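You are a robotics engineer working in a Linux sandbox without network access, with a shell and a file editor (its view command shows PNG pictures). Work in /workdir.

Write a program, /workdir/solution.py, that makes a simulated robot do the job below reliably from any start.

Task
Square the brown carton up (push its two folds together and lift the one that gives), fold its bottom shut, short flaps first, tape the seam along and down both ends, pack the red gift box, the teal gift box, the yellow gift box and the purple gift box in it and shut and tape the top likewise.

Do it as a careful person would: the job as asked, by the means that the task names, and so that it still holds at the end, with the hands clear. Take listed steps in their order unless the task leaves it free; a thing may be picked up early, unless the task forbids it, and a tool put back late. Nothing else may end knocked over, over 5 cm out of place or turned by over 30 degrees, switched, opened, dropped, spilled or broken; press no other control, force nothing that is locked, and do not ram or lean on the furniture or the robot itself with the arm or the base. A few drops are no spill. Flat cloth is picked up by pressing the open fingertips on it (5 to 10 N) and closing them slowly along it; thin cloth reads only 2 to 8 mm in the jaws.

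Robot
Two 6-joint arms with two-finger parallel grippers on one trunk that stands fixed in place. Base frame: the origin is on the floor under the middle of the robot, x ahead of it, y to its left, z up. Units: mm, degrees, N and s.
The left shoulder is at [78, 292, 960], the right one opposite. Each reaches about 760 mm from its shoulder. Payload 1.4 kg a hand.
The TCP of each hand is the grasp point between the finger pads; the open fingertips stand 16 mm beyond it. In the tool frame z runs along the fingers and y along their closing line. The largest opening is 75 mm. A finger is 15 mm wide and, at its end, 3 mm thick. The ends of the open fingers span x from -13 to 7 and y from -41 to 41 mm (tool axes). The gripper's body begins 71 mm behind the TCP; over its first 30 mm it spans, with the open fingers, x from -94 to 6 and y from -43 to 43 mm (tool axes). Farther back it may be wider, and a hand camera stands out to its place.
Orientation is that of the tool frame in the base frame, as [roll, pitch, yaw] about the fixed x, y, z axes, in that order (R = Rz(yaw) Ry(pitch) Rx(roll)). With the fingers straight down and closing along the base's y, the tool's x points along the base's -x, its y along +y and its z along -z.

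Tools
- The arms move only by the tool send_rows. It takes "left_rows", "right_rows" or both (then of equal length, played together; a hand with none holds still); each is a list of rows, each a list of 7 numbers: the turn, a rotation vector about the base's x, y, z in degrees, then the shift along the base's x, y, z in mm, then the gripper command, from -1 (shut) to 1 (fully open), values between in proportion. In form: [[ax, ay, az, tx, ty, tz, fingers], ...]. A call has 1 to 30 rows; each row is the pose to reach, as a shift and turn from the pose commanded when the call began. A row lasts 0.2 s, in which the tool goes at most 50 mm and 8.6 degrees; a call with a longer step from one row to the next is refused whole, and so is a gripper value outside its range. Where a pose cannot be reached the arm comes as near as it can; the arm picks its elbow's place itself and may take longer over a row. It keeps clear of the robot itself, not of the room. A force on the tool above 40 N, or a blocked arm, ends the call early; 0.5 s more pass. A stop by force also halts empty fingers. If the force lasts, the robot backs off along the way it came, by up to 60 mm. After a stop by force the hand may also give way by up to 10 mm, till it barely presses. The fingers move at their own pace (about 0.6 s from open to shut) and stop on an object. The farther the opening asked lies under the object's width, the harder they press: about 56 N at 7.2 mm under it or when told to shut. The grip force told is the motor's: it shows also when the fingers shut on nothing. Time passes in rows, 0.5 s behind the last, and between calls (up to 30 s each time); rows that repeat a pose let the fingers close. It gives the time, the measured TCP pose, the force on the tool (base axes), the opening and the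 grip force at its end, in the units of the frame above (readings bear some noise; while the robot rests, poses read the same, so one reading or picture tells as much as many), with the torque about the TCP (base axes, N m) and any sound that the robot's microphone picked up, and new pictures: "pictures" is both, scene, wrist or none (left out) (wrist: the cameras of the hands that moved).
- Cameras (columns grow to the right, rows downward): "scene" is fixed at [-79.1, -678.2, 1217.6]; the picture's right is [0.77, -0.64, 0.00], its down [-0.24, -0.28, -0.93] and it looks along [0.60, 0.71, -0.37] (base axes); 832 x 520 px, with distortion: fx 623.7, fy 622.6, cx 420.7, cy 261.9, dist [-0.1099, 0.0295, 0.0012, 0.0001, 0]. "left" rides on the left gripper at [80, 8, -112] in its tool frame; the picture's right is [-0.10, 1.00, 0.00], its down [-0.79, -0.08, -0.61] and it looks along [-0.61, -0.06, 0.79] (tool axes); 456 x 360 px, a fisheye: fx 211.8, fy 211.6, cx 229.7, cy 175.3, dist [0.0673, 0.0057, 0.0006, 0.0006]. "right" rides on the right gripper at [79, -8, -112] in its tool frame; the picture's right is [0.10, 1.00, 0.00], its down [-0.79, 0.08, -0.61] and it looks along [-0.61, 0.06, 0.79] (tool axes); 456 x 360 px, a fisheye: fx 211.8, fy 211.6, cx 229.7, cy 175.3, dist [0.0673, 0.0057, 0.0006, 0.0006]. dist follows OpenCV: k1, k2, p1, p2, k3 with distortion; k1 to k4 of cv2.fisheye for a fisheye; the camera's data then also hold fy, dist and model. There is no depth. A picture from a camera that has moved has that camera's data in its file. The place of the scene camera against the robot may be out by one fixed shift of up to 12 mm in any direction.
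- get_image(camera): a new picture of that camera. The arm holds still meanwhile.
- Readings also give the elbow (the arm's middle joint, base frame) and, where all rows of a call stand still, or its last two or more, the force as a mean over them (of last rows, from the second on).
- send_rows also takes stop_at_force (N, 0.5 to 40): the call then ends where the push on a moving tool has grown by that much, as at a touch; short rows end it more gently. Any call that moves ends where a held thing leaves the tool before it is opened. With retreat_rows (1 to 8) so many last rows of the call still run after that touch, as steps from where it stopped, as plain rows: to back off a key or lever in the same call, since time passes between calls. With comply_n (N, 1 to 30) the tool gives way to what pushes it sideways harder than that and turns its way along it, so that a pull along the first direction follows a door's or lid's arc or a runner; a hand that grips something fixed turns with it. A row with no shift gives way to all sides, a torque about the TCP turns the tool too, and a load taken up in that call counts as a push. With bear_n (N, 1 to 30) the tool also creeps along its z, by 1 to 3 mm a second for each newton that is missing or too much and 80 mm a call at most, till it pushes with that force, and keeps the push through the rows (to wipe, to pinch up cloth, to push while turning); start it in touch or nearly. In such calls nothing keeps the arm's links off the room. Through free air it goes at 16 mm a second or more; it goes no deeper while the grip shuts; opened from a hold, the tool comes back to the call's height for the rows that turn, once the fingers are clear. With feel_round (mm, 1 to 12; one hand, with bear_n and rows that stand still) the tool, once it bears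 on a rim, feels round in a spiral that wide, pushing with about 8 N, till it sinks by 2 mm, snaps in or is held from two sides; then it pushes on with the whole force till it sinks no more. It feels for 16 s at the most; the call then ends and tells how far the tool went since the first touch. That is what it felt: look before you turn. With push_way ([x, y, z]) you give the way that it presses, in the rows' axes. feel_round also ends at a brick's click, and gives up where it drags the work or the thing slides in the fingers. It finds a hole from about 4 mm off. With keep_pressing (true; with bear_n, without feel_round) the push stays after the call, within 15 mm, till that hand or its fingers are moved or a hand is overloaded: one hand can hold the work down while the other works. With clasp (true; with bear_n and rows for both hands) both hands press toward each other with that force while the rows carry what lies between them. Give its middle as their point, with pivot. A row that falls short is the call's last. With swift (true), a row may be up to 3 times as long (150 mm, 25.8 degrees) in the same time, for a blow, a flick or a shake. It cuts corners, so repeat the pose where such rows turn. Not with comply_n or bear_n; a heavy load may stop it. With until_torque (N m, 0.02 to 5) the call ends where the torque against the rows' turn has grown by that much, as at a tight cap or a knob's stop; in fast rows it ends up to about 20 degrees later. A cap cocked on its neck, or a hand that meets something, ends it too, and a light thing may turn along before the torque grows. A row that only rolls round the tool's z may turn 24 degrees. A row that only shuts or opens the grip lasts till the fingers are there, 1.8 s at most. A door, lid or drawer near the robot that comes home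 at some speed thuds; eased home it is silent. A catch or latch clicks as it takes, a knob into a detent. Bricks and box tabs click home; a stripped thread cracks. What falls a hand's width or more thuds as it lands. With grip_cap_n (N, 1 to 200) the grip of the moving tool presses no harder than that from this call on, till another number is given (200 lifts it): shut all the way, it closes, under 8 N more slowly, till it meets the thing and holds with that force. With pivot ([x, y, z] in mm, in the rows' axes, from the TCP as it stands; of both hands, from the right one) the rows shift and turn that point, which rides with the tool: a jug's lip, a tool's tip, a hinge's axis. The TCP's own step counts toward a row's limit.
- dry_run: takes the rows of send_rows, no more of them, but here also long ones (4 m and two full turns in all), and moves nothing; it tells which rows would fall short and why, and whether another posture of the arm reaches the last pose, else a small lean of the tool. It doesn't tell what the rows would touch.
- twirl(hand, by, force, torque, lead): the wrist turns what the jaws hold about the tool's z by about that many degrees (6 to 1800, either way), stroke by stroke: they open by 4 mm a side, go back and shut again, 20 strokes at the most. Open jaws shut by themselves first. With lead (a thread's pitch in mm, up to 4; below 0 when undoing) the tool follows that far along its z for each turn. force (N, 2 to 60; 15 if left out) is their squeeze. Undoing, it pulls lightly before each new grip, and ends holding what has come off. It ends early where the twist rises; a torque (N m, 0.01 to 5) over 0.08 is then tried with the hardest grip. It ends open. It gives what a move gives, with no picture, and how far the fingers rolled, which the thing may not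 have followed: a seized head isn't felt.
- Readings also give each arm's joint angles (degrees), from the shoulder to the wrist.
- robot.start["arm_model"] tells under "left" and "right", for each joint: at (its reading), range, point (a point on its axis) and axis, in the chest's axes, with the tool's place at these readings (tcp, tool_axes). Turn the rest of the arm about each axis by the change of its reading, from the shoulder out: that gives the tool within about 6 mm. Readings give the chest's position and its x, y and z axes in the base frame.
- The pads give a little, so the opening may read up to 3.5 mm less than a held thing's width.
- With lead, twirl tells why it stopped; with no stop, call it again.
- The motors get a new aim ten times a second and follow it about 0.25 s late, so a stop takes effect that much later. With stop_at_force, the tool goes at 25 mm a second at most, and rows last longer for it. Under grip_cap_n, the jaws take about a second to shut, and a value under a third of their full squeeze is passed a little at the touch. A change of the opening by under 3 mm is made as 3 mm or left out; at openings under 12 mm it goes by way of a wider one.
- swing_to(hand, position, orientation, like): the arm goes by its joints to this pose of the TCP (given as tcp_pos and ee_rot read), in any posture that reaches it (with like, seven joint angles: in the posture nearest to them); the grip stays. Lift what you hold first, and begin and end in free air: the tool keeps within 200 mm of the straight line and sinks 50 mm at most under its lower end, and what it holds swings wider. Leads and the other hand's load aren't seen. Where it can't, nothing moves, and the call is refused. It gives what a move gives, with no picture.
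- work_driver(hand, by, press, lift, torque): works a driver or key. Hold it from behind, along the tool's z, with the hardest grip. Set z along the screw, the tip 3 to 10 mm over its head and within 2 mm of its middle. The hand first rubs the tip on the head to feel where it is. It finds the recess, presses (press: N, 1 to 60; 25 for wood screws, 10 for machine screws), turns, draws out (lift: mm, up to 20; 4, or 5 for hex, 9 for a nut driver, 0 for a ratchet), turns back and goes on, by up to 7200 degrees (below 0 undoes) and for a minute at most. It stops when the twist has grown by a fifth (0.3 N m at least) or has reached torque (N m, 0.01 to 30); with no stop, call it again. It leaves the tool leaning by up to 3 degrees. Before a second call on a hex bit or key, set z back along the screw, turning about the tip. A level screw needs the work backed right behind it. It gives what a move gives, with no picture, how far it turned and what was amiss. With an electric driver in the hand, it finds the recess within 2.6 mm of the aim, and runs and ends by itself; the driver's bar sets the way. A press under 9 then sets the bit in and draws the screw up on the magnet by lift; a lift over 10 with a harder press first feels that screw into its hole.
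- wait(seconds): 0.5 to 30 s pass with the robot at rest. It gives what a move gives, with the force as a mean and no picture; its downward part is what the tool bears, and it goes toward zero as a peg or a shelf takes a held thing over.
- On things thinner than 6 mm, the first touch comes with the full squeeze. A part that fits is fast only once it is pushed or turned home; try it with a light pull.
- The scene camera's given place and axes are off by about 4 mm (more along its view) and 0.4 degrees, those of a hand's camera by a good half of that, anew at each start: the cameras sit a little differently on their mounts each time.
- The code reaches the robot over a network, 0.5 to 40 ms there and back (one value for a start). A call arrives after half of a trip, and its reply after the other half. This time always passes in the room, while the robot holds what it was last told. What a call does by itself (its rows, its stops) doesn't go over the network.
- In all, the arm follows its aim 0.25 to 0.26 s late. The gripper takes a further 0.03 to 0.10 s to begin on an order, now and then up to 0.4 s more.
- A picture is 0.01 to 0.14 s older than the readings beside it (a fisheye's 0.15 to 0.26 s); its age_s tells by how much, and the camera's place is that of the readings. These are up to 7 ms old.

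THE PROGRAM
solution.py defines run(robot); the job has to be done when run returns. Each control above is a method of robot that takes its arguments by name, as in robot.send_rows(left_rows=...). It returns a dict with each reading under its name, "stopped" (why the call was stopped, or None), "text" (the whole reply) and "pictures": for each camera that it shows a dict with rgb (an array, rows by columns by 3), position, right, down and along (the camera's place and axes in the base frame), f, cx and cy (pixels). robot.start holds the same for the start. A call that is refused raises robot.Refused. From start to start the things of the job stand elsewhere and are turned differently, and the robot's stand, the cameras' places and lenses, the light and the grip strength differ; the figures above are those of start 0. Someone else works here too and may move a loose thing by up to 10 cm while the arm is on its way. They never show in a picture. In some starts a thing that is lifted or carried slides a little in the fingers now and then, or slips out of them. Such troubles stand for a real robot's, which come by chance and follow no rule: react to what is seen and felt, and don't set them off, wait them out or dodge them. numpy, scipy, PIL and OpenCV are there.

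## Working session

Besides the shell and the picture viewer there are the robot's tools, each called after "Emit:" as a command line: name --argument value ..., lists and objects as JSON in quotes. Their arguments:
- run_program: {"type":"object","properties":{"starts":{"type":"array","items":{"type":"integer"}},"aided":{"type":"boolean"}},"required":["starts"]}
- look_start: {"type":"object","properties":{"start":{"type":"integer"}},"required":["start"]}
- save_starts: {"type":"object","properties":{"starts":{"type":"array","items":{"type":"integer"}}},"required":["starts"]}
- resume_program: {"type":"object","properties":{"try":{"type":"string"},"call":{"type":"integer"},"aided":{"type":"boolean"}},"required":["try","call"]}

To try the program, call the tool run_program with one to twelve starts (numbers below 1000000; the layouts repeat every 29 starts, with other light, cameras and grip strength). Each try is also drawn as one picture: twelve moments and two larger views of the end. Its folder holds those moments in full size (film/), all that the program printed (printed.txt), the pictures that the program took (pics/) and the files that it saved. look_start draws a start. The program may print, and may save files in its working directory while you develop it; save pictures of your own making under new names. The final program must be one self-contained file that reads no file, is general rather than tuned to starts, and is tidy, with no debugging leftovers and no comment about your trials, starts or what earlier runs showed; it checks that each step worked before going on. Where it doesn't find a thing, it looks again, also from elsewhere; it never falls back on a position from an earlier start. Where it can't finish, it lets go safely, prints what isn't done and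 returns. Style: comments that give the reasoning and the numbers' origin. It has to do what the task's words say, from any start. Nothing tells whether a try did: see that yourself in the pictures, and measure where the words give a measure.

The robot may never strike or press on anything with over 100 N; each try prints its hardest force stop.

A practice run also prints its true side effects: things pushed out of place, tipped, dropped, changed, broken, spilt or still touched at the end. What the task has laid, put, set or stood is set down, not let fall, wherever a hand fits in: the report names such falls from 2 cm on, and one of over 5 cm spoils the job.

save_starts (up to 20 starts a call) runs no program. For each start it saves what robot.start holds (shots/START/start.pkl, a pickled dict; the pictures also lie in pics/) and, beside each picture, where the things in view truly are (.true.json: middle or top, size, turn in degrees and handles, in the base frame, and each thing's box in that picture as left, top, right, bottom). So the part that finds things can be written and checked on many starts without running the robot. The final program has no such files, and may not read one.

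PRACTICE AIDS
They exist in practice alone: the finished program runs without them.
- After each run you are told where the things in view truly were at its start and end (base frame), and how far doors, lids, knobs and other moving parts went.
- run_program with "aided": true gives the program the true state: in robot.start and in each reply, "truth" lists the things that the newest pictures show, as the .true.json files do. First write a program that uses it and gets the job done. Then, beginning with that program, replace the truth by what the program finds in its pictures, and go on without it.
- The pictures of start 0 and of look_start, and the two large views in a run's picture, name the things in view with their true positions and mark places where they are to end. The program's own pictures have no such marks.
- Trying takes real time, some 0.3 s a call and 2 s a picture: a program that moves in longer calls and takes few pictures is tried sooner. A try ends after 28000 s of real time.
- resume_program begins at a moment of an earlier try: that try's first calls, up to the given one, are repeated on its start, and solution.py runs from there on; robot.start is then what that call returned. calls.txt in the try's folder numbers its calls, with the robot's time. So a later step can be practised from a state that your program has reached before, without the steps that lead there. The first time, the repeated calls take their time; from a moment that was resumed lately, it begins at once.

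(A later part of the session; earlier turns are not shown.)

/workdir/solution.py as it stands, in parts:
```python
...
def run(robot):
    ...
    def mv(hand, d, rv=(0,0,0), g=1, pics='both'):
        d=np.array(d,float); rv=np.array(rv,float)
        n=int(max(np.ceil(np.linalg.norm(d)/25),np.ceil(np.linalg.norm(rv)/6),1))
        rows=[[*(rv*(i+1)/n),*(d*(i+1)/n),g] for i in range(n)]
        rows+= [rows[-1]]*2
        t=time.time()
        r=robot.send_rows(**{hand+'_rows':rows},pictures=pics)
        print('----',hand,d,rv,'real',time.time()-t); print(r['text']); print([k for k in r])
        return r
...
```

View /workdir/runs/003_start0/film.png

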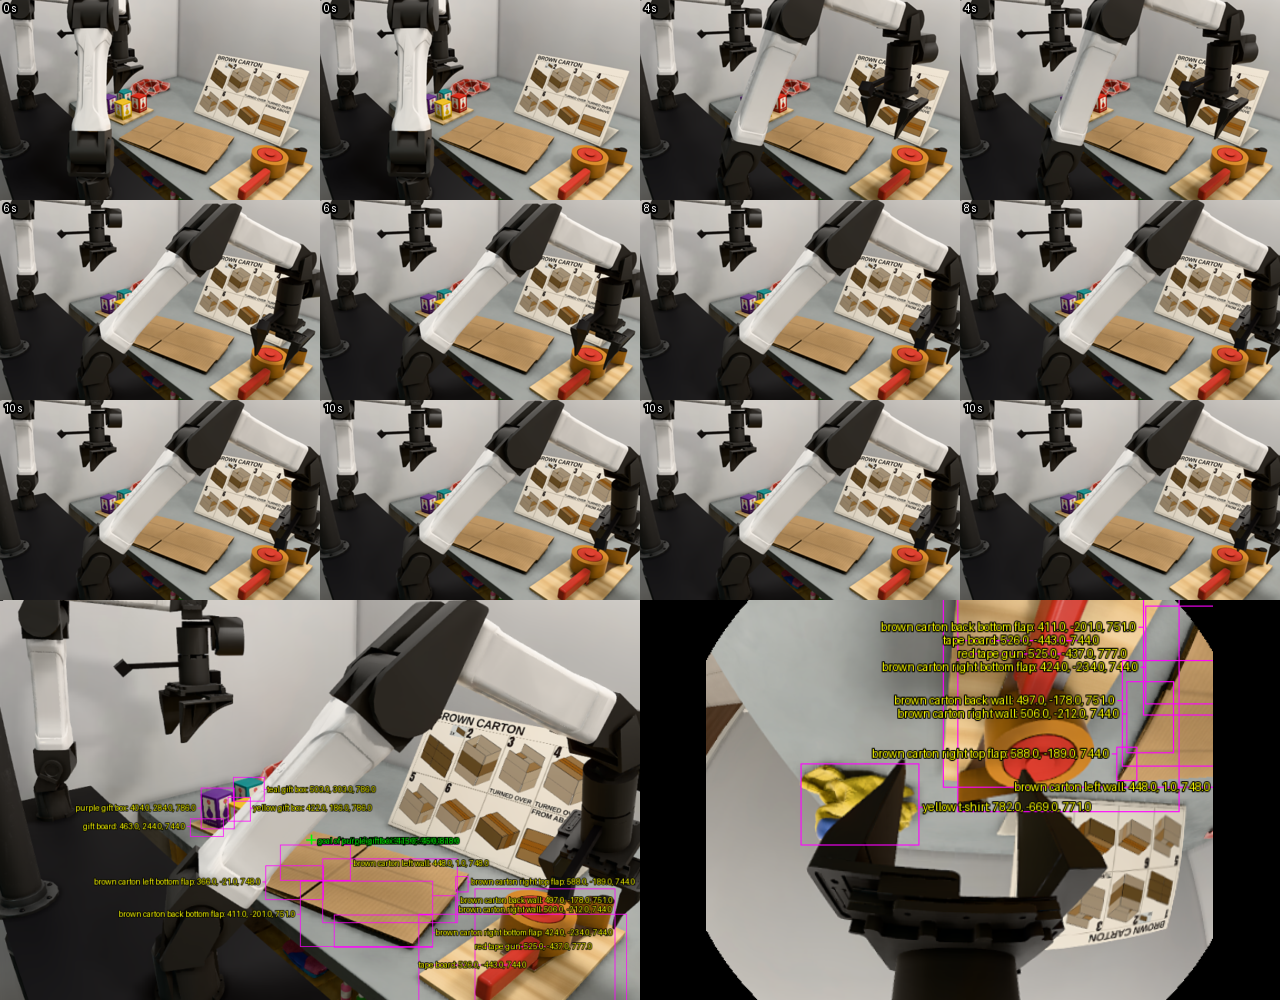

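```bash
cd /workdir; cat > dev/base.py <<'E'
import numpy as np, cv2, json, pickle
from scipy.spatial.transform import Rotation as Rot
def Rx(a): a=np.radians(a); c,s=np.cos(a),np.sin(a); return np.array([[1,0,0],[0,c,-s],[0,s,c]])
def Ry(a): a=np.radians(a); c,s=np.cos(a),np.sin(a); return np.array([[c,0,s],[0,1,0],[-s,0,c]])
def Rz(a): a=np.radians(a); c,s=np.cos(a),np.sin(a); return np.array([[c,-s,0],[s,c,0],[0,0,1]])
def rpy(e): return Rz(e[2])@Ry(e[1])@Rx(e[0])
def camR(c):
    R=np.array([c['right'],c['down'],c['along']],float).T
    u,_,v=np.linalg.svd(R); return u@v
def project(c,P,R=None,p=None):
    R=camR(c) if R is None else R; p=np.array(c['position']) if p is None else p
    X=(np.asarray(P,float)-p)@R; d=c['dist']
    if c['model']=='fisheye':
        r=np.hypot(X[...,0],X[...,1])+1e-9; t=np.arctan2(r,X[...,2]); t2=t*t
        s=t*(1+t2*(d[0]+t2*(d[1]+t2*(d[2]+t2*d[3]))))/r
        x,y=X[...,0]*s,X[...,1]*s
    else:
        a,b=X[...,0]/X[...,2],X[...,1]/X[...,2]; r2=a*a+b*b; k=1+r2*(d[0]+r2*(d[1]+r2*d[4]))
        x=a*k+2*d[2]*a*b+d[3]*(r2+2*a*a); y=b*k+d[2]*(r2+2*b*b)+2*d[3]*a*b
    return np.stack([c['f']*x+c['cx'],c['fy']*y+c['cy']],-1)
def rays(c,uv,R=None):
    R=camR(c) if R is None else R
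    uv=np.asarray(uv,float); x=(uv[...,0]-c['cx'])/c['f']; y=(uv[...,1]-c['cy'])/c['fy']; d=c['dist']
    if c['model']=='fisheye':
        td=np.hypot(x,y)+1e-9; t=td.copy()
        for _ in range(12):
            t2=t*t; t=td/(1+t2*(d[0]+t2*(d[1]+t2*(d[2]+t2*d[3]))))
        v=np.stack([x/td*np.sin(t),y/td*np.sin(t),np.cos(t)],-1)
    else:
        a,b=x.copy(),y.copy()
        for _ in range(10):
            r2=a*a+b*b; k=1+r2*(d[0]+r2*(d[1]+r2*d[4]))
            a,b=(x-2*d[2]*a*b-d[3]*(r2+2*a*a))/k,(y-d[2]*(r2+2*b*b)-2*d[3]*a*b)/k
        v=np.stack([a,b,np.ones_like(a)],-1); v/=np.linalg.norm(v,axis=-1,keepdims=True)
    return v@R.T
def on_plane(c,uv,z,R=None,p=None):
    p=np.array(c['position']) if p is None else p
    v=rays(c,uv,R); return p+v*((z-p[2])/v[...,2])[...,None]
def ortho(c,z,x0,x1,y0,y1,s=1.0,img=None):
    "top view: image up = +x, left = +y"
    xs=np.arange(x1,x0,-1/s); ys=np.arange(y1,y0,-1/s)
    P=np.stack(np.broadcast_arrays(xs[:,None],ys[None,:],z),-1)
    uv=project(c,P).astype(np.float32)
    return cv2.remap(c['rgb'] if img is None else img,uv[...,0],uv[...,1],cv2.INTER_CUBIC)
def load_start(i):
    d=pickle.load(open(f'/workdir/shots/{i}/start.pkl','rb')); T={}
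    for c in ['scene','left','right']:
        for t in json.load(open(f'/workdir/shots/{i}/pics/000_{c}.true.json'))['things']: T[t['name']]=t
    return d,T
def load_pic(path):
    c=json.load(open(path[:-4]+'.json')); c['rgb']=cv2.imread(path)[...,::-1].copy(); return c
def save(name,rgb): cv2.imwrite('/workdir/dev/'+name,np.ascontiguousarray(rgb[...,::-1]))
E
cd dev; python3 - <<'E'
from base import *
out=[]
for i in [25,22]:
    d,T=load_start(i); c=d['pictures']['scene']
    t=T['brown carton inside']; print(t)
    # rectify in carton frame
    o=np.array(t['top']); R=Rz(t['yaw'])
    s=2.2
    us=np.arange(-150,300,1/s); vs=np.arange(200,-120,-1/s)
    P=np.stack(np.broadcast_arrays(us[None,:],vs[:,None],0.),-1)@R.T+[o[0],o[1],752]
    uv=project(c,P).astype(np.float32); im=cv2.remap(c['rgb'],uv[...,0],uv[...,1],cv2.INTER_CUBIC)
    for u in range(-150,300,50): cv2.line(im,(int((u+150)*s),0),(int((u+150)*s),15),(255,0,0)); cv2.putText(im,str(u),(int((u+150)*s),28),0,.4,(255,0,0))
    for v in range(-100,200,50): cv2.line(im,(0,int((200-v)*s)),(15,int((200-v)*s)),(255,0,0)); cv2.putText(im,str(v),(16,int((200-v)*s)),0,.4,(255,0,0))
    out.append(im)
save('z.png',np.hstack(out))
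# carton geometry from truth in the carton frame
acc={}
for i in range(29):
    d,T=load_start(i); t=T['brown carton inside']
    for n,q in T.items():
        if 'carton' in n and 'inside' not in n:
            for k in ['centre','pivot','handles']:
                if k in q:
                    p=np.array(q[k]).reshape(3)-t['top']; acc.setdefault((n,k),[]).append(np.r_[(Rz(-t['yaw'])@p)[:2],np.array(q[k]).reshape(3)[2]])
for k,v in sorted(acc.items()): print(k,np.mean(v,0).round(1),len(v))
E
```

```text
{'name': 'brown carton inside', 'top': [515.0, -111.0, 818.0], 'size': [208.0, 138.0], 'yaw': -114.0}
{'name': 'brown carton inside', 'top': [466.0, -113.0, 818.0], 'size': [208.0, 138.0], 'yaw': -106.0}
('brown carton', 'centre') [-1.00e-01  4.46e+01  7.42e+02] 9
('brown carton back bottom flap', 'centre') [150.  -43.9 751. ] 29
('brown carton back bottom flap', 'handles') [185.6 -73.6 751. ] 29
('brown carton back bottom flap', 'pivot') [150.   -5.8 751. ] 29
('brown carton back top flap', 'centre') [149.6 133.7 751. ] 19
('brown carton back top flap', 'handles') [149.7 163.5 751. ] 19
('brown carton back top flap', 'pivot') [149.7  95.6 751. ] 19
('brown carton back wall', 'centre') [149.8  44.9 751. ] 29
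('brown carton back wall', 'pivot') [259.8  45.2 749. ] 29
('brown carton front bottom flap', 'centre') [ 1.00e-01 -4.42e+01  7.42e+02] 29
('brown carton front bottom flap', 'handles') [-35.5 -74.1 742. ] 29
('brown carton front bottom flap', 'pivot') [ -0.  -6. 742.] 29
('brown carton front top flap', 'centre') [-2.000e-01  1.334e+02  7.420e+02] 24
('brown carton front top flap', 'handles') [-3.000e-01  1.632e+02  7.420e+02] 24
('brown carton front top flap', 'pivot') [-1.00e-01  9.53e+01  7.42e+02] 24
('brown carton left bottom flap', 'centre') [-35.1 -40.4 748. ] 29
('brown carton left bottom flap', 'handles') [-10.9 -70.2 749. ] 29
('brown carton left bottom flap', 'pivot') [-35.2  -2.2 748. ] 29
('brown carton left top flap', 'centre') [-35.5 129.4 748. ] 28
('brown carton left top flap', 'handles') [-35.4 159.2 748. ] 28
('brown carton left top flap', 'pivot') [-35.2  91.2 748. ] 28
('brown carton left wall', 'centre') [-35.2  44.4 748. ] 29
('brown carton left wall', 'pivot') [ 39.8  44.7 749. ] 29
('brown carton right bottom flap', 'centre') [185. -40. 744.] 27
('brown carton right bottom flap', 'handles') [161.1 -69.8 743.9] 27
('brown carton right bottom flap', 'pivot') [185.   -1.9 744. ] 27
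('brown carton right top flap', 'centre') [185.4 129.5 744. ] 3
('brown carton right top flap', 'handles') [185.1 159.2 744. ] 3
('brown carton right top flap', 'pivot') [185.3  91.1 744. ] 3
('brown carton right wall', 'centre') [185.3  44.8 744. ] 23
('brown carton right wall', 'pivot') [109.9  44.7 743. ] 23
```

View /workdir/dev/z.png

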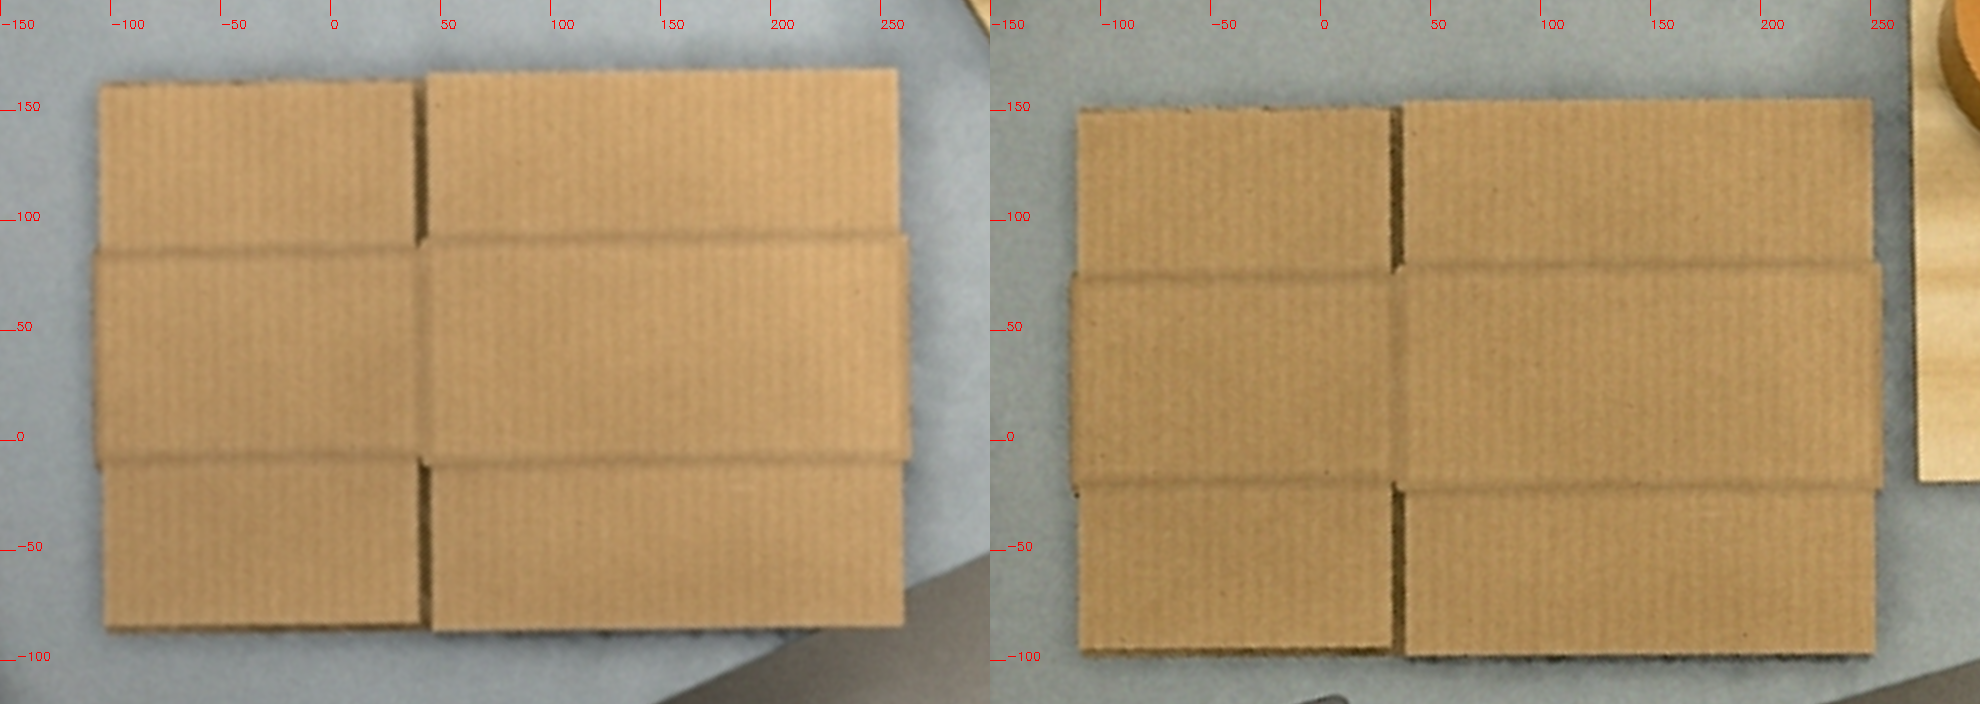

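```bash
cd /workdir/dev; python3 - <<'E'
from base import *
out=[]
for i in [1,4,13,22,25,17]:
    d,T=load_start(i)
    for cam in ['right']:
        c=d['pictures'][cam]; im=cv2.resize(c['rgb'],None,fx=1.5,fy=1.5,interpolation=cv2.INTER_CUBIC)
        def line(a,b):
            uv=(project(c,np.linspace(a,b,20))+.5)*1.5-.5; cv2.polylines(im,[np.round(uv*16).astype(np.int32)],False,(0,255,0),1,cv2.LINE_AA,4)
        t=T['brown carton inside']; R=Rz(t['yaw']); o=np.array(t['top'][:2]+[0])
        pts=[o+R@np.array(p) for p in [(-107,-82,746),(257,-82,752),(257,171,752),(-107,171,746)]]
        for k in range(4): line(pts[k],pts[(k+1)%4])
        for n,t in T.items():
            if 'gift box' in n:
                pts=[t['centre']+Rz(t['yaw']+90*k)@np.array([27,27,38]) for k in range(4)]
                for k in range(4): line(pts[k],pts[(k+1)%4])
        out.append(im)
save('z.png',np.vstack([np.hstack(out[:3]),np.hstack(out[3:])]))
E
```

```text
(no output)
```

View /workdir/dev/z.png

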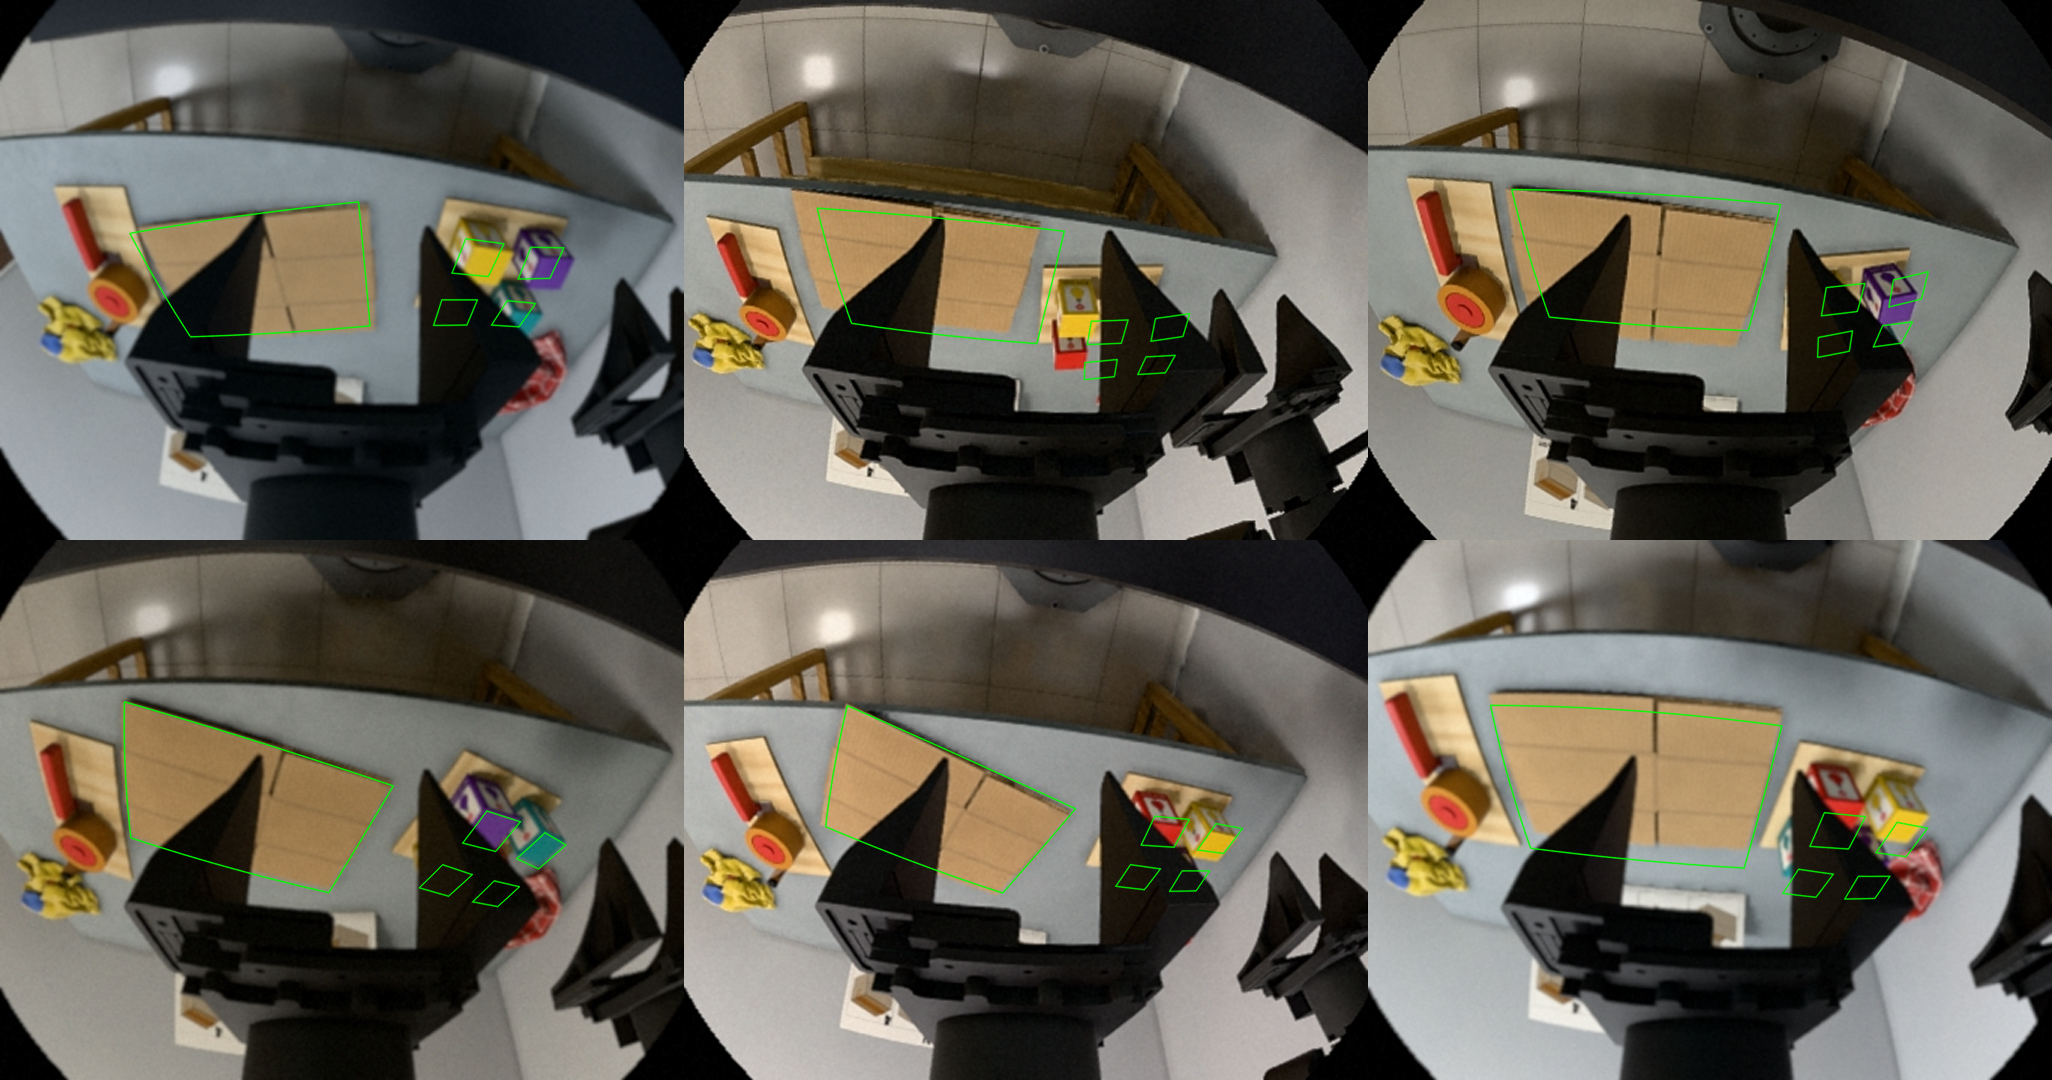

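```bash
cd /workdir/dev; python3 - <<'E'
from base import *
from scipy.optimize import least_squares
D=[]
for i in range(29):
    d,T=load_start(i)
    for h,s in (('left',-1),('right',1)):
        m=d['arm_model'][h]; q=np.array(m['at'])[[0,1,3,4,5,6]]
        D.append((s,q,np.array(m['tcp'])+[0,0,960],np.array(m['tool_axes']),np.array(d[h+'_tcp_pos']),rpy(d[h+'_ee_rot']),d['pictures'][h]))
def fk(s,q,x):
    R=Rz(s*q[0]); p=np.array([60,-300*s,960.])+R@[x[0],0,0]
    R=R@Ry(q[1]); p=p+R@[0,0,x[1]]
    R=R@Ry(q[2]); p=p+R@[-x[2],0,x[3]]
    R=R@Ry(q[3]); p=p+R@[x[4],0,x[5]]
    R=R@Rx(s*(q[4]-90))@Rz(s*q[5]); p=p+R@[x[6],x[8],x[7]]
    return p,R
x0=np.array([20,264,60,245,0,74,44,166,0.])
r=least_squares(lambda x:np.r_[np.concatenate([fk(s,q,x)[0]-t for s,q,t,*_ in D]),(x-x0)*0.05],x0)
print(r.x.round(2),np.abs(r.fun).max())
for s,q,t,A,t2,R2,c in D[:12]:
    p,R=fk(s,q,r.x); Rc=R2.T@camR(c)
    print(s,q,(p-t2).round(1),Rot.from_matrix(R@R2.T).as_rotvec(degrees=True).round(2),(R2.T@(c['position']-t2)).round(1),Rot.from_matrix(Rc).as_rotvec(degrees=True).round(2),c['f'],c['cx'],c['cy'])
m=d['arm_model']['right']; print(m['point'],m['axis'])
E
```

```text
[2.0260e+01 2.6395e+02 6.0010e+01 2.4500e+02 2.5000e-01 7.4260e+01
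 4.4000e+01 1.6600e+02 1.0000e-02] 0.08346134393622151
-1 [23.92  3.78 93.86 82.22 90.18 23.93] [-0.2  0.1  0.2] [ 0.01 -0.    0.01] [  80.     8.6 -112.7] [-28.48 -31.5   91.7 ] 211.8 229.7 175.3
1 [48.23 25.62 73.15 81.38 89.83 47.92] [-0.   0.1  0.1] [0.   0.03 0.01] [  78.6   -7.8 -111.9] [-30.57 -27.82  81.04] 211.8 229.7 175.3
-1 [26.67  7.81 96.06 75.88 90.17 26.5 ] [ 0.   0.1 -0.1] [0.04 0.   0.03] [  78.4    8.3 -112.3] [-28.5  -31.42  91.71] 211.8 229.7 175.3
1 [40.73 10.7  83.78 85.34 90.15 40.61] [-0.1  0.   0. ] [ 0.   -0.03  0.02] [  79.7   -8.6 -111.8] [-30.62 -27.82  81.05] 211.8 229.7 175.3
-1 [32.21 17.6  84.15 78.27 89.73 31.97] [ 0.1  0.2 -0.1] [-0.02 -0.04 -0.04] [  78.9    8.6 -112.2] [-28.5  -31.47  91.79] 211.8 229.7 175.3
1 [30.6  14.85 87.68 77.44 89.66 30.46] [-0.2  0.  -0.1] [0.01 0.05 0.04] [  79.6   -8.5 -111.9] [-30.58 -27.7   81.07] 211.8 229.7 175.3
-1 [39.93  9.04 84.57 86.28 89.62 39.77] [-0.1 -0.   0. ] [ 0.04 -0.04 -0.06] [  79.5    8.6 -112.3] [-28.54 -31.38  91.7 ] 211.8 229.7 175.3
1 [29.11 12.17 91.17 76.81 89.71 28.8 ] [-0.2 -0.1  0.1] [-0.02 -0.03  0.01] [  79.2   -8.5 -111.9] [-30.59 -27.74  80.95] 211.8 229.7 175.3
-1 [30.39 14.6  88.01 77.35 90.25 30.32] [0.1 0.2 0. ] [-0.    0.04  0.03] [  78.6    8.3 -112.5] [-28.33 -31.34  91.72] 211.8 229.7 175.3
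1 [41.58 12.27 83.79 83.87 90.2  41.33] [-0.1 -0.  -0.2] [-0.    0.02 -0.05] [  79.6   -8.6 -111.7] [-30.45 -27.7   81.14] 211.8 229.7 175.3
-1 [16.51 13.77 88.93 76.97 89.37 16.46] [-0.1 -0.2 -0.2] [ 0.   -0.04 -0.05] [  78.7    7.9 -111.9] [-28.49 -31.4   91.87] 211.8 229.7 175.3
1 [32.27 17.75 83.92 78.11 89.73 32.14] [0.2 0.1 0. ] [ 0.05 -0.04  0.03] [  79.7   -8.3 -111.8] [-30.66 -27.71  81.14] 211.8 229.7 175.3
[[60.0, -300.0, -40.9], [77.1, -289.6, 0.0], [77.1, -289.6, 0.0], [138.5, -252.4, 254.0], [354.2, -121.8, 262.1], [388.3, -101.2, 188.3], [354.7, -121.7, 152.8]] [[0.0, 0.0, 1.0], [-0.518, 0.8554, 0.0], [0.0, 0.0, 0.0], [-0.518, 0.8554, 0.0], [-0.518, 0.8554, 0.0], [-0.8554, -0.518, -0.0043], [0.0062, -0.0018, -1.0]]
```

```bash
cd /workdir
cat > dev/kin.py <<'E'
from base import *
SIDE={'left':-1,'right':1}
QLO=np.array([-148,-88,2,-88,2,-118.]); QHI=np.array([173,118,175,88,178,118.])
TCP=np.array([44.,0,166.])
def chain(h,q):
    s=SIDE[h]; R=Rz(s*q[0]); p=np.array([60,-300*s,960.]); P=[p]; A=[s*R[:,2]]
    p=p+R@[20.26,0,0]; P.append(p); A.append(R[:,1])
    R=R@Ry(q[1]); p=p+R@[0,0,264]; P.append(p); A.append(R[:,1])
    R=R@Ry(q[2]); p=p+R@[-60,0,245]; P.append(p); A.append(R[:,1])
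    R=R@Ry(q[3]); p=p+R@[.25,0,74.26]; P.append(p); A.append(s*R[:,0])
    R=R@Rx(s*(q[4]-90))@Rz(s*q[5]); P.append(p); A.append(s*R[:,2])
    return np.array(P),np.array(A),p+R@TCP,R
def fk(h,q): return chain(h,q)[2:]
def ik(h,p,R):
    s=SIDE[h]; c=np.asarray(p)-R@TCP-[60,-300*s,960.]
    a=np.degrees(np.arctan2(c[1],c[0])); M=Rz(-a)@R
    b=-np.degrees(np.arcsin(np.clip(M[1,2],-1,1))); t=np.degrees(np.arctan2(M[0,2],M[2,2])); g=np.degrees(np.arctan2(M[1,0],M[1,1]))
    t=(t+70)%360-70
    w=Rz(-a)@c-Ry(t)@[.25,0,74.26]-[20.26,0,0]; d=np.hypot(w[0],w[2]); l1,l2=264,np.hypot(60,245)
    ce=(d*d-l1*l1-l2*l2)/(2*l1*l2)
    e=np.arccos(np.clip(ce,-1,1)); q2=np.degrees(np.arctan2(w[0],w[2])-np.arctan2(l2*np.sin(e),l1+l2*np.cos(e)))
    q3=np.degrees(e+np.arctan2(60,245))
    q=np.array([s*a,q2,q3,t-q2-q3,90+s*b,s*g])
    return q,min((q-QLO).min(),(QHI-q).min(),(l1+l2-d)/2)
def joints(r,h): return np.array(r[h+'_joint angles'])[[0,1,3,4,5,6]]
DOWN=np.diag([-1.,1,-1])
def rv(R): return Rot.from_matrix(R).as_rotvec(degrees=True)
def ex(v): return Rot.from_rotvec(v,degrees=True).as_matrix()
def frame(z,x):
    z=np.array(z,float); z/=np.linalg.norm(z); x=np.array(x,float); x-=z*(x@z); x/=np.linalg.norm(x)
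    return np.array([x,np.cross(z,x),z]).T
E
cat > dev/rig0.py <<'E'
from kin import *
import time
np.set_printoptions(precision=1,suppress=True,linewidth=200)
class Rig:
    def __init__(s,robot):
        s.robot=robot; s.r=robot.start; s.log=[robot.start]; s.T={}; s.note(robot.start)
        s.cmd={h:s.read(h) for h in SIDE}; s.g={h:s.r[h+'_opening']/37.5-1 for h in SIDE}
    def note(s,r):
        for t in r.get('truth',[]): s.T[t['name']]=t
    def read(s,h): return np.array(s.r[h+'_tcp_pos']),rpy(s.r[h+'_ee_rot'])
    def move(s,step=30,turn=7,hold=1,pictures='none',**kw):
        paths={h:kw.pop(h) for h in SIDE if h in kw}
        paths={h:(v if isinstance(v,list) else [v]) for h,v in paths.items()}
        N=max(len(v) for v in paths.values()); seq={h:[] for h in paths}; cur={h:(*s.cmd[h],s.g[h]) for h in paths}
        for k in range(N):
            nx={}
            for h,v in paths.items():
                w=v[min(k,len(v)-1)]; nx[h]=(np.array(w[0],float),w[1],w[2] if len(w)>2 else cur[h][2])
            n=max(1,*[int(np.ceil(max(np.linalg.norm(nx[h][0]-cur[h][0])/step,np.linalg.norm(rv(nx[h][1]@cur[h][1].T))/turn))) for h in paths])
            for h in paths:
                a,b=cur[h],nx[h]; w=rv(b[1]@a[1].T)
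                seq[h]+=[(a[0]+(b[0]-a[0])*f,ex(w*f)@a[1],b[2]) for f in np.arange(1,n+1)/n]
            cur=nx
        for h in seq: seq[h]+=[seq[h][-1]]*hold
        n=len(seq[h])
        for i in range(0,n,30):
            args={h+'_rows':[[*rv(R@s.cmd[h][1].T).tolist(),*(p-s.cmd[h][0]).tolist(),float(g)] for p,R,g in seq[h][i:i+30]] for h in seq}
            r=s.robot.send_rows(**args,pictures=pictures if i+30>=n else 'none',**kw); s.r=r; s.note(r); s.log.append(r)
            for h in seq:
                e=seq[h][min(i+30,n)-1]; s.cmd[h]=e[:2]; s.g[h]=e[2]
            if r['stopped']:
                print('STOPPED',r['stopped'])
                for h in seq: s.cmd[h]=s.read(h)
                break
        return r
    def dump(s): pickle.dump(s.log,open('log.pkl','wb'))
E
cat > solution.py <<'E'
import sys; sys.path.insert(0,'/workdir/dev')
from rig0 import *
def run(robot):
    g=Rig(robot); t=g.T['brown carton inside']
    C=np.array(t['top'][:2]+[750])+Rz(t['yaw'])@[75,45,0]
    rng=np.random.default_rng(1)
    for h,o in (('right','left'),('left','right')):
        s=SIDE[h]
        g.move(**{o:([300,380*s,1000],DOWN)})
        n=0
        while n<16:
            R=Rz(rng.uniform(-70,70))@Ry(rng.uniform(-50,10))@Rx(rng.uniform(-35,35))@DOWN@Rz(rng.uniform(-70,70))
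            look=R@[-.2,0,.98]; cam=C+[rng.uniform(-30,30),rng.uniform(-30,30),0]-look*rng.uniform(230,340)
            p=cam-R@[79,0,-112]; q,m=ik(h,p,R)
            if m<6 or p[2]<830 or cam[2]<880 or p[0]>620 or q[2]>135: continue
            a=g.cmd[h]; w=rv(R@a[1].T)
            if min(ik(h,a[0]+(p-a[0])*f,ex(w*f)@a[1])[1] for f in np.linspace(.1,1,10))<1: continue
            n+=1; r=g.move(**{h:(p,R)},pictures='wrist')
            print(h,q,joints(r,h)-q,g.read(h)[0]-p,r[h+'_ft_force'])
        g.move(**{h:([300,-300*s,1000],DOWN)})
    g.dump()
E
```

```text
(no output)
```

Emit:
run_program --starts '[4]' --aided true

```text
start 4: the program crashed; ended at 0 s after 1 calls; force stops 0; side effects: none; picture: runs/004_start4/film.png
truly, at the start (base frame, mm): red gift box middle [628.0, 74.0, 786.0], turned 102.0 degrees; brown carton inside top [488.0, -131.0, 818.0], turned -92.0 degrees; teal gift box middle [612.0, 173.0, 786.0], turned 95.0 degrees; yellow gift box middle [529.0, 58.0, 786.0], turned 97.0 degrees; purple gift box middle [513.0, 156.0, 786.0], turned 104.0 degrees; brown carton left bottom flap middle [450.0, -94.0, 748.0], turned to 0.0 degrees (shut 90.0, open 0.0); brown carton front bottom flap middle [444.0, -129.0, 742.0], turned to 0.0 degrees (shut 90.0, open 0.0); gift board middle [570.0, 115.0, 744.0], turned 99.0 degrees; brown carton back bottom flap middle [438.0, -279.0, 751.0], turned to 0.0 degrees (shut 90.0, open 0.0); brown carton left wall middle [534.0, -98.0, 748.0], turned to 2.0 degrees (shut 90.0, open 0.0); brown carton right bottom flap middle [440.0, -314.0, 744.0], turned to -0.0 degrees (shut 90.0, open 0.0); brown carton back wall middle [527.0, -283.0, 751.0], turned to 178.0 degrees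 (shut 90.0, open 0.0); brown carton left top flap middle [619.0, -101.0, 748.0], turned to 0.0 degrees (shut 90.0, open 0.0); brown carton right wall middle [525.0, -318.0, 744.0], turned to 2.0 degrees (shut 90.0, open 0.0)
truly, at the end (base frame, mm): red gift box middle [628.0, 74.0, 786.0], turned 102.0 degrees; brown carton inside top [488.0, -131.0, 818.0], turned -92.0 degrees; teal gift box middle [612.0, 173.0, 786.0], turned 95.0 degrees; yellow gift box middle [529.0, 58.0, 786.0], turned 97.0 degrees; purple gift box middle [513.0, 156.0, 786.0], turned 104.0 degrees; brown carton left bottom flap middle [450.0, -94.0, 748.0], turned to 0.0 degrees (shut 90.0, open 0.0); brown carton front bottom flap middle [444.0, -129.0, 742.0], turned to 0.0 degrees (shut 90.0, open 0.0); gift board middle [570.0, 115.0, 744.0], turned 99.0 degrees; brown carton back bottom flap middle [438.0, -279.0, 751.0], turned to 0.0 degrees (shut 90.0, open 0.0); brown carton left wall middle [534.0, -98.0, 748.0], turned to 2.0 degrees (shut 90.0, open 0.0); brown carton right bottom flap middle [440.0, -314.0, 744.0], turned to -0.0 degrees (shut 90.0, open 0.0); brown carton back wall middle [527.0, -283.0, 751.0], turned to 178.0 degrees (shut 90.0, open 0.0); brown carton left top flap middle [619.0, -101.0, 748.0], turned to 0.0 degrees (shut 90.0, open 0.0); brown carton right wall middle [525.0, -318.0, 744.0], turned to 2.0 degrees (shut 90.0, open 0.0)
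truly, parts that move: brown carton left bottom flap turns from 90 (shut) to 0 (open) degrees: 0 at the start, 0 to 0 on the way, 0 at the end; brown carton front bottom flap turns from 90 (shut) to 0 (open) degrees: 0 at the start, 0 to 0 on the way, 0 at the end; brown carton back bottom flap turns from 90 (shut) to 0 (open) degrees: 0 at the start, 0 to 0 on the way, 0 at the end; brown carton left wall turns from 90 (shut) to 0 (open) degrees: 2 at the start, 2 to 2 on the way, 2 at the end; brown carton right bottom flap turns from 90 (shut) to 0 (open) degrees: -0 at the start, -0 to -0 on the way, -0 at the end; brown carton back wall turns from 90 (shut) to 0 (open) degrees: 178 at the start, 178 to 178 on the way, 178 at the end; brown carton left top flap turns from 90 (shut) to 0 (open) degrees: 0 at the start, 0 to 0 on the way, 0 at the end; brown carton right wall turns from 90 (shut) to 0 (open) degrees: 2 at the start, 2 to 2 on the way, 2 at the end
Traceback (most recent call last):
  File "solution.py", line 9, in run
    g.move(**{o:([300,380*s,1000],DOWN)})
    ~~~~~~^^^^^^^^^^^^^^^^^^^^^^^^^^^^^^^
  File "/workdir/dev/rig0.py", line 28, in move
    r=s.robot.send_rows(**args,pictures=pictures if i+30>=n else 'none',**kw); s.r=r; s.note(r); s.log.append(r)
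Refused: 1.0026666666666664 is not a number from -1 to 1
```

```bash
cd /workdir; sed -i "s|s.g={h:s.r\[h+'_opening'\]/37.5-1 for h in SIDE}|s.g={h:(-1 if s.r[h+'_grip_force']>10 else min(1,max(-1,s.r[h+'_opening']/37.5-1))) for h in SIDE}|" dev/rig0.py
```

```text
(no output)
```

Emit:
run_program --starts '[4]' --aided true

```text
start 4: the program ran to its end; ended at 97 s after 36 calls; force stops 0; side effects: none; picture: runs/005_start4/film.png
truly, at the start (base frame, mm): red gift box middle [628.0, 74.0, 786.0], turned 102.0 degrees; brown carton inside top [488.0, -131.0, 818.0], turned -92.0 degrees; teal gift box middle [612.0, 173.0, 786.0], turned 95.0 degrees; yellow gift box middle [529.0, 58.0, 786.0], turned 97.0 degrees; purple gift box middle [513.0, 156.0, 786.0], turned 104.0 degrees; brown carton left bottom flap middle [450.0, -94.0, 748.0], turned to 0.0 degrees (shut 90.0, open 0.0); brown carton front bottom flap middle [444.0, -129.0, 742.0], turned to 0.0 degrees (shut 90.0, open 0.0); gift board middle [570.0, 115.0, 744.0], turned 99.0 degrees; brown carton back bottom flap middle [438.0, -279.0, 751.0], turned to 0.0 degrees (shut 90.0, open 0.0); brown carton left wall middle [534.0, -98.0, 748.0], turned to 2.0 degrees (shut 90.0, open 0.0); brown carton right bottom flap middle [440.0, -314.0, 744.0], turned to -0.0 degrees (shut 90.0, open 0.0); brown carton back wall middle [527.0, -283.0, 751.0], turned to 178.0 degrees (shut 90.0, open 0.0); brown carton left top flap middle [619.0, -101.0, 748.0], turned to 0.0 degrees (shut 90.0, open 0.0); brown carton right wall middle [525.0, -318.0, 744.0], turned to 2.0 degrees (shut 90.0, open 0.0)
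truly, at the end (base frame, mm): brown carton middle [533.0, -133.0, 742.0], turned -92.0 degrees; red gift box middle [628.0, 74.0, 786.0], turned 102.0 degrees; brown carton inside top [488.0, -131.0, 818.0], turned -92.0 degrees; teal gift box middle [612.0, 173.0, 786.0], turned 95.0 degrees; yellow gift box middle [529.0, 58.0, 786.0], turned 97.0 degrees; purple gift box middle [513.0, 156.0, 786.0], turned 104.0 degrees; brown carton right bottom flap middle [440.0, -314.0, 744.0], turned to -0.0 degrees (shut 90.0, open 0.0); brown carton back bottom flap middle [438.0, -279.0, 751.0], turned to 0.0 degrees (shut 90.0, open 0.0); brown carton right wall middle [525.0, -318.0, 744.0], turned to 2.0 degrees (shut 90.0, open 0.0); brown carton back wall middle [527.0, -283.0, 751.0], turned to 178.0 degrees (shut 90.0, open 0.0); brown carton front bottom flap middle [444.0, -129.0, 742.0], turned to 0.0 degrees (shut 90.0, open 0.0); brown carton right top flap middle [610.0, -321.0, 744.0], turned to -0.0 degrees (shut 90.0, open 0.0); gift board middle [570.0, 115.0, 744.0], turned 99.0 degrees; brown carton left bottom flap middle [450.0, -94.0, 748.0], turned to 0.0 degrees (shut 90.0, open 0.0); brown carton back top flap middle [615.0, -286.0, 751.0], turned to 0.0 degrees (shut 90.0, open 0.0); red tape gun middle [635.0, -526.0, 777.0], turned -4.0 degrees
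truly, parts that move: brown carton left bottom flap turns from 90 (shut) to 0 (open) degrees: 0 at the start, 0 to 0 on the way, 0 at the end; brown carton front bottom flap turns from 90 (shut) to 0 (open) degrees: 0 at the start, 0 to 0 on the way, 0 at the end; brown carton back bottom flap turns from 90 (shut) to 0 (open) degrees: 0 at the start, 0 to 0 on the way, 0 at the end; brown carton left wall turns from 90 (shut) to 0 (open) degrees: 2 at the start, 2 to 2 on the way, 2 at the end; brown carton right bottom flap turns from 90 (shut) to 0 (open) degrees: -0 at the start, -0 to -0 on the way, -0 at the end; brown carton back wall turns from 90 (shut) to 0 (open) degrees: 178 at the start, 178 to 178 on the way, 178 at the end; brown carton left top flap turns from 90 (shut) to 0 (open) degrees: 0 at the start, 0 to 0 on the way, 0 at the end; brown carton right wall turns from 90 (shut) to 0 (open) degrees: 2 at the start, 2 to 2 on the way, 2 at the end
0.2  0.1  0.2] [-0.3  0.7  0.7] [-1.9, 1.1, 0.8]
right [  3.3  22.8 107.4  21.6  69.6 -10.6] [-0.2  0.4 -0.4  0.4 -0.2  0.2] [-0.1 -0.3 -1.1] [2.0, -0.8, -0.4]
right [-5.3 39.4 74.2 56.8 73.1 31.6] [ 0.1 -0.5  0.8 -0.5 -0.  -0.4] [-1.4  0.8  0.1] [-2.5, 1.3, 0.3]
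right [  8.6  17.2 117.    8.5  95.6  20.6] [-0.3  0.5 -0.5  0.7 -0.3  0.3] [-0.5 -0.9 -1.6] [1.9, -0.4, -0.9]
right [16.3 39.6 66.  58.1 92.7 -1.7] [-0.3 -0.3  0.3  0.   0.   0.3] [-0.4 -2.1  1.2] [3.9, -0.3, 0.5]
right [ -6.3  11.3 126.5   3.7  60.2 -31. ] [ 0.   0.4 -0.2  0.4 -0.   0.3] [-1.   1.  -2.3] [-0.3, 0.3, -0.4]
right [-14.4  42.1  86.7  39.9  44.5  -6.1] [ 0.1 -0.4  0.4  0.   0.4 -0.3] [-1.7  0.5  0.7] [1.7, -0.6, -0.6]
right [ 15.1  31.   73.4  61.2 104.7  45.9] [-0.2 -0.4  0.5 -0.1 -0.4 -0.4] [-1.6 -0.9  0.6] [1.2, -0.1, -0.1]
left [47.9 38.9 71.6 32.  92.1 11.8] [-0.3 -0.4  0.4  0.2 -0.3  0.1] [-0.5  2.2  1.5] [-1.3, 2.7, -0.5]
left [ 35.1  58.8  57.7  32.6  51.2 -95.6] [ 0.1 -0.7  1.  -0.7  0.4  0.3] [-0.9  0.2  2.4] [-2.3, 1.5, -0.1]
left [49.4 49.6 59.5 34.4 99.5 52.1] [-0.2 -0.4  0.2 -0.2 -0.4 -0.5] [1.1 1.3 2.8] [-1.3, 1.3, -0.1]
left [44.3 39.4 69.8 33.3 94.9 43.6] [ 0.1  0.3 -0.1 -0.   0.3  0.3] [ 0.5 -0.2 -1.7] [1.9, -2.0, 0.6]
left [36.9 48.6 61.6 29.1 74.1 24.5] [ 0.1 -0.2 -0.   0.3  0.5  0.4] [-0.4  0.2  1.4] [-7.4, 4.8, -1.7]
left [ 56.7  52.4  67.9  15.8 106.1 -20.9] [-0.1 -0.6 -0.   0.3 -0.3  0.6] [0.3 0.1 5. ] [0.4, 1.1, 0.5]
left [37.  47.9 61.9 35.  82.  58.8] [ 0.1  0.4 -0.1  0.   0.1 -0.2] [-0.5  0.  -3.7] [-1.5, 1.1, -0.8]
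left [36.5 38.  79.2 22.3 72.6 14. ] [ 0.2  0.5 -0.1  0.1  0.1  0.1] [-1.7 -1.1 -3.8] [-1.1, -0.1, -2.0]
left [41.7 55.  62.2 23.5 86.3 74.7] [-0.2 -0.5  0.7 -0.5 -0.2 -0.1] [0.4 0.9 3.1] [-4.4, 4.5, -1.1]
left [ 46.9  50.   60.2  33.7  78.3 -58.6] [-0.2  0.6 -0.4  0.1  0.   0.3] [ 1.7  1.  -3.8] [1.2, -0.1, 0.4]
left [ 62.9  48.5  60.3  36.3 115.7 -32.9] [-0.1 -0.6  0.5 -0.4 -0.5 -0.3] [ 0.5 -0.8  3.8] [-0.9, 3.3, -0.2]
left [46.2 56.3 47.8 40.3 95.5 29.1] [ 0.1 -0.  -0.4  0.5  0.1 -0.3] [-0.2  0.5  2. ] [0.6, -0.9, 0.6]
left [ 51.5  50.9  53.8  41.3 108.4  48.3] [-0.3  0.7 -0.4  0.1 -0.6 -0.3] [ 0.8  0.5 -5.3] [0.5, -1.5, -1.4]
left [47.5 49.3 51.3 43.6 90.  18.3] [ 0.1  0.  -0.4  0.2  0.2  0.2] [ 0.6 -0.4  1.8] [-2.3, 1.4, -0.6]
left [ 48.8  39.9 103.  -13.9 106.   98.7] [-0.2 -0.4 -0.3  0.4 -0.4 -0.1] [1.3 0.1 3.9] [0.5, 0.3, 0.8]
left [ 40.5  42.1  71.7  24.9  72.6 -40. ] [-0.1 -0.3  0.2 -0.3 -0.1  0.2] [ 0.5 -0.   2.1] [-3.3, 2.5, -1.3]
```

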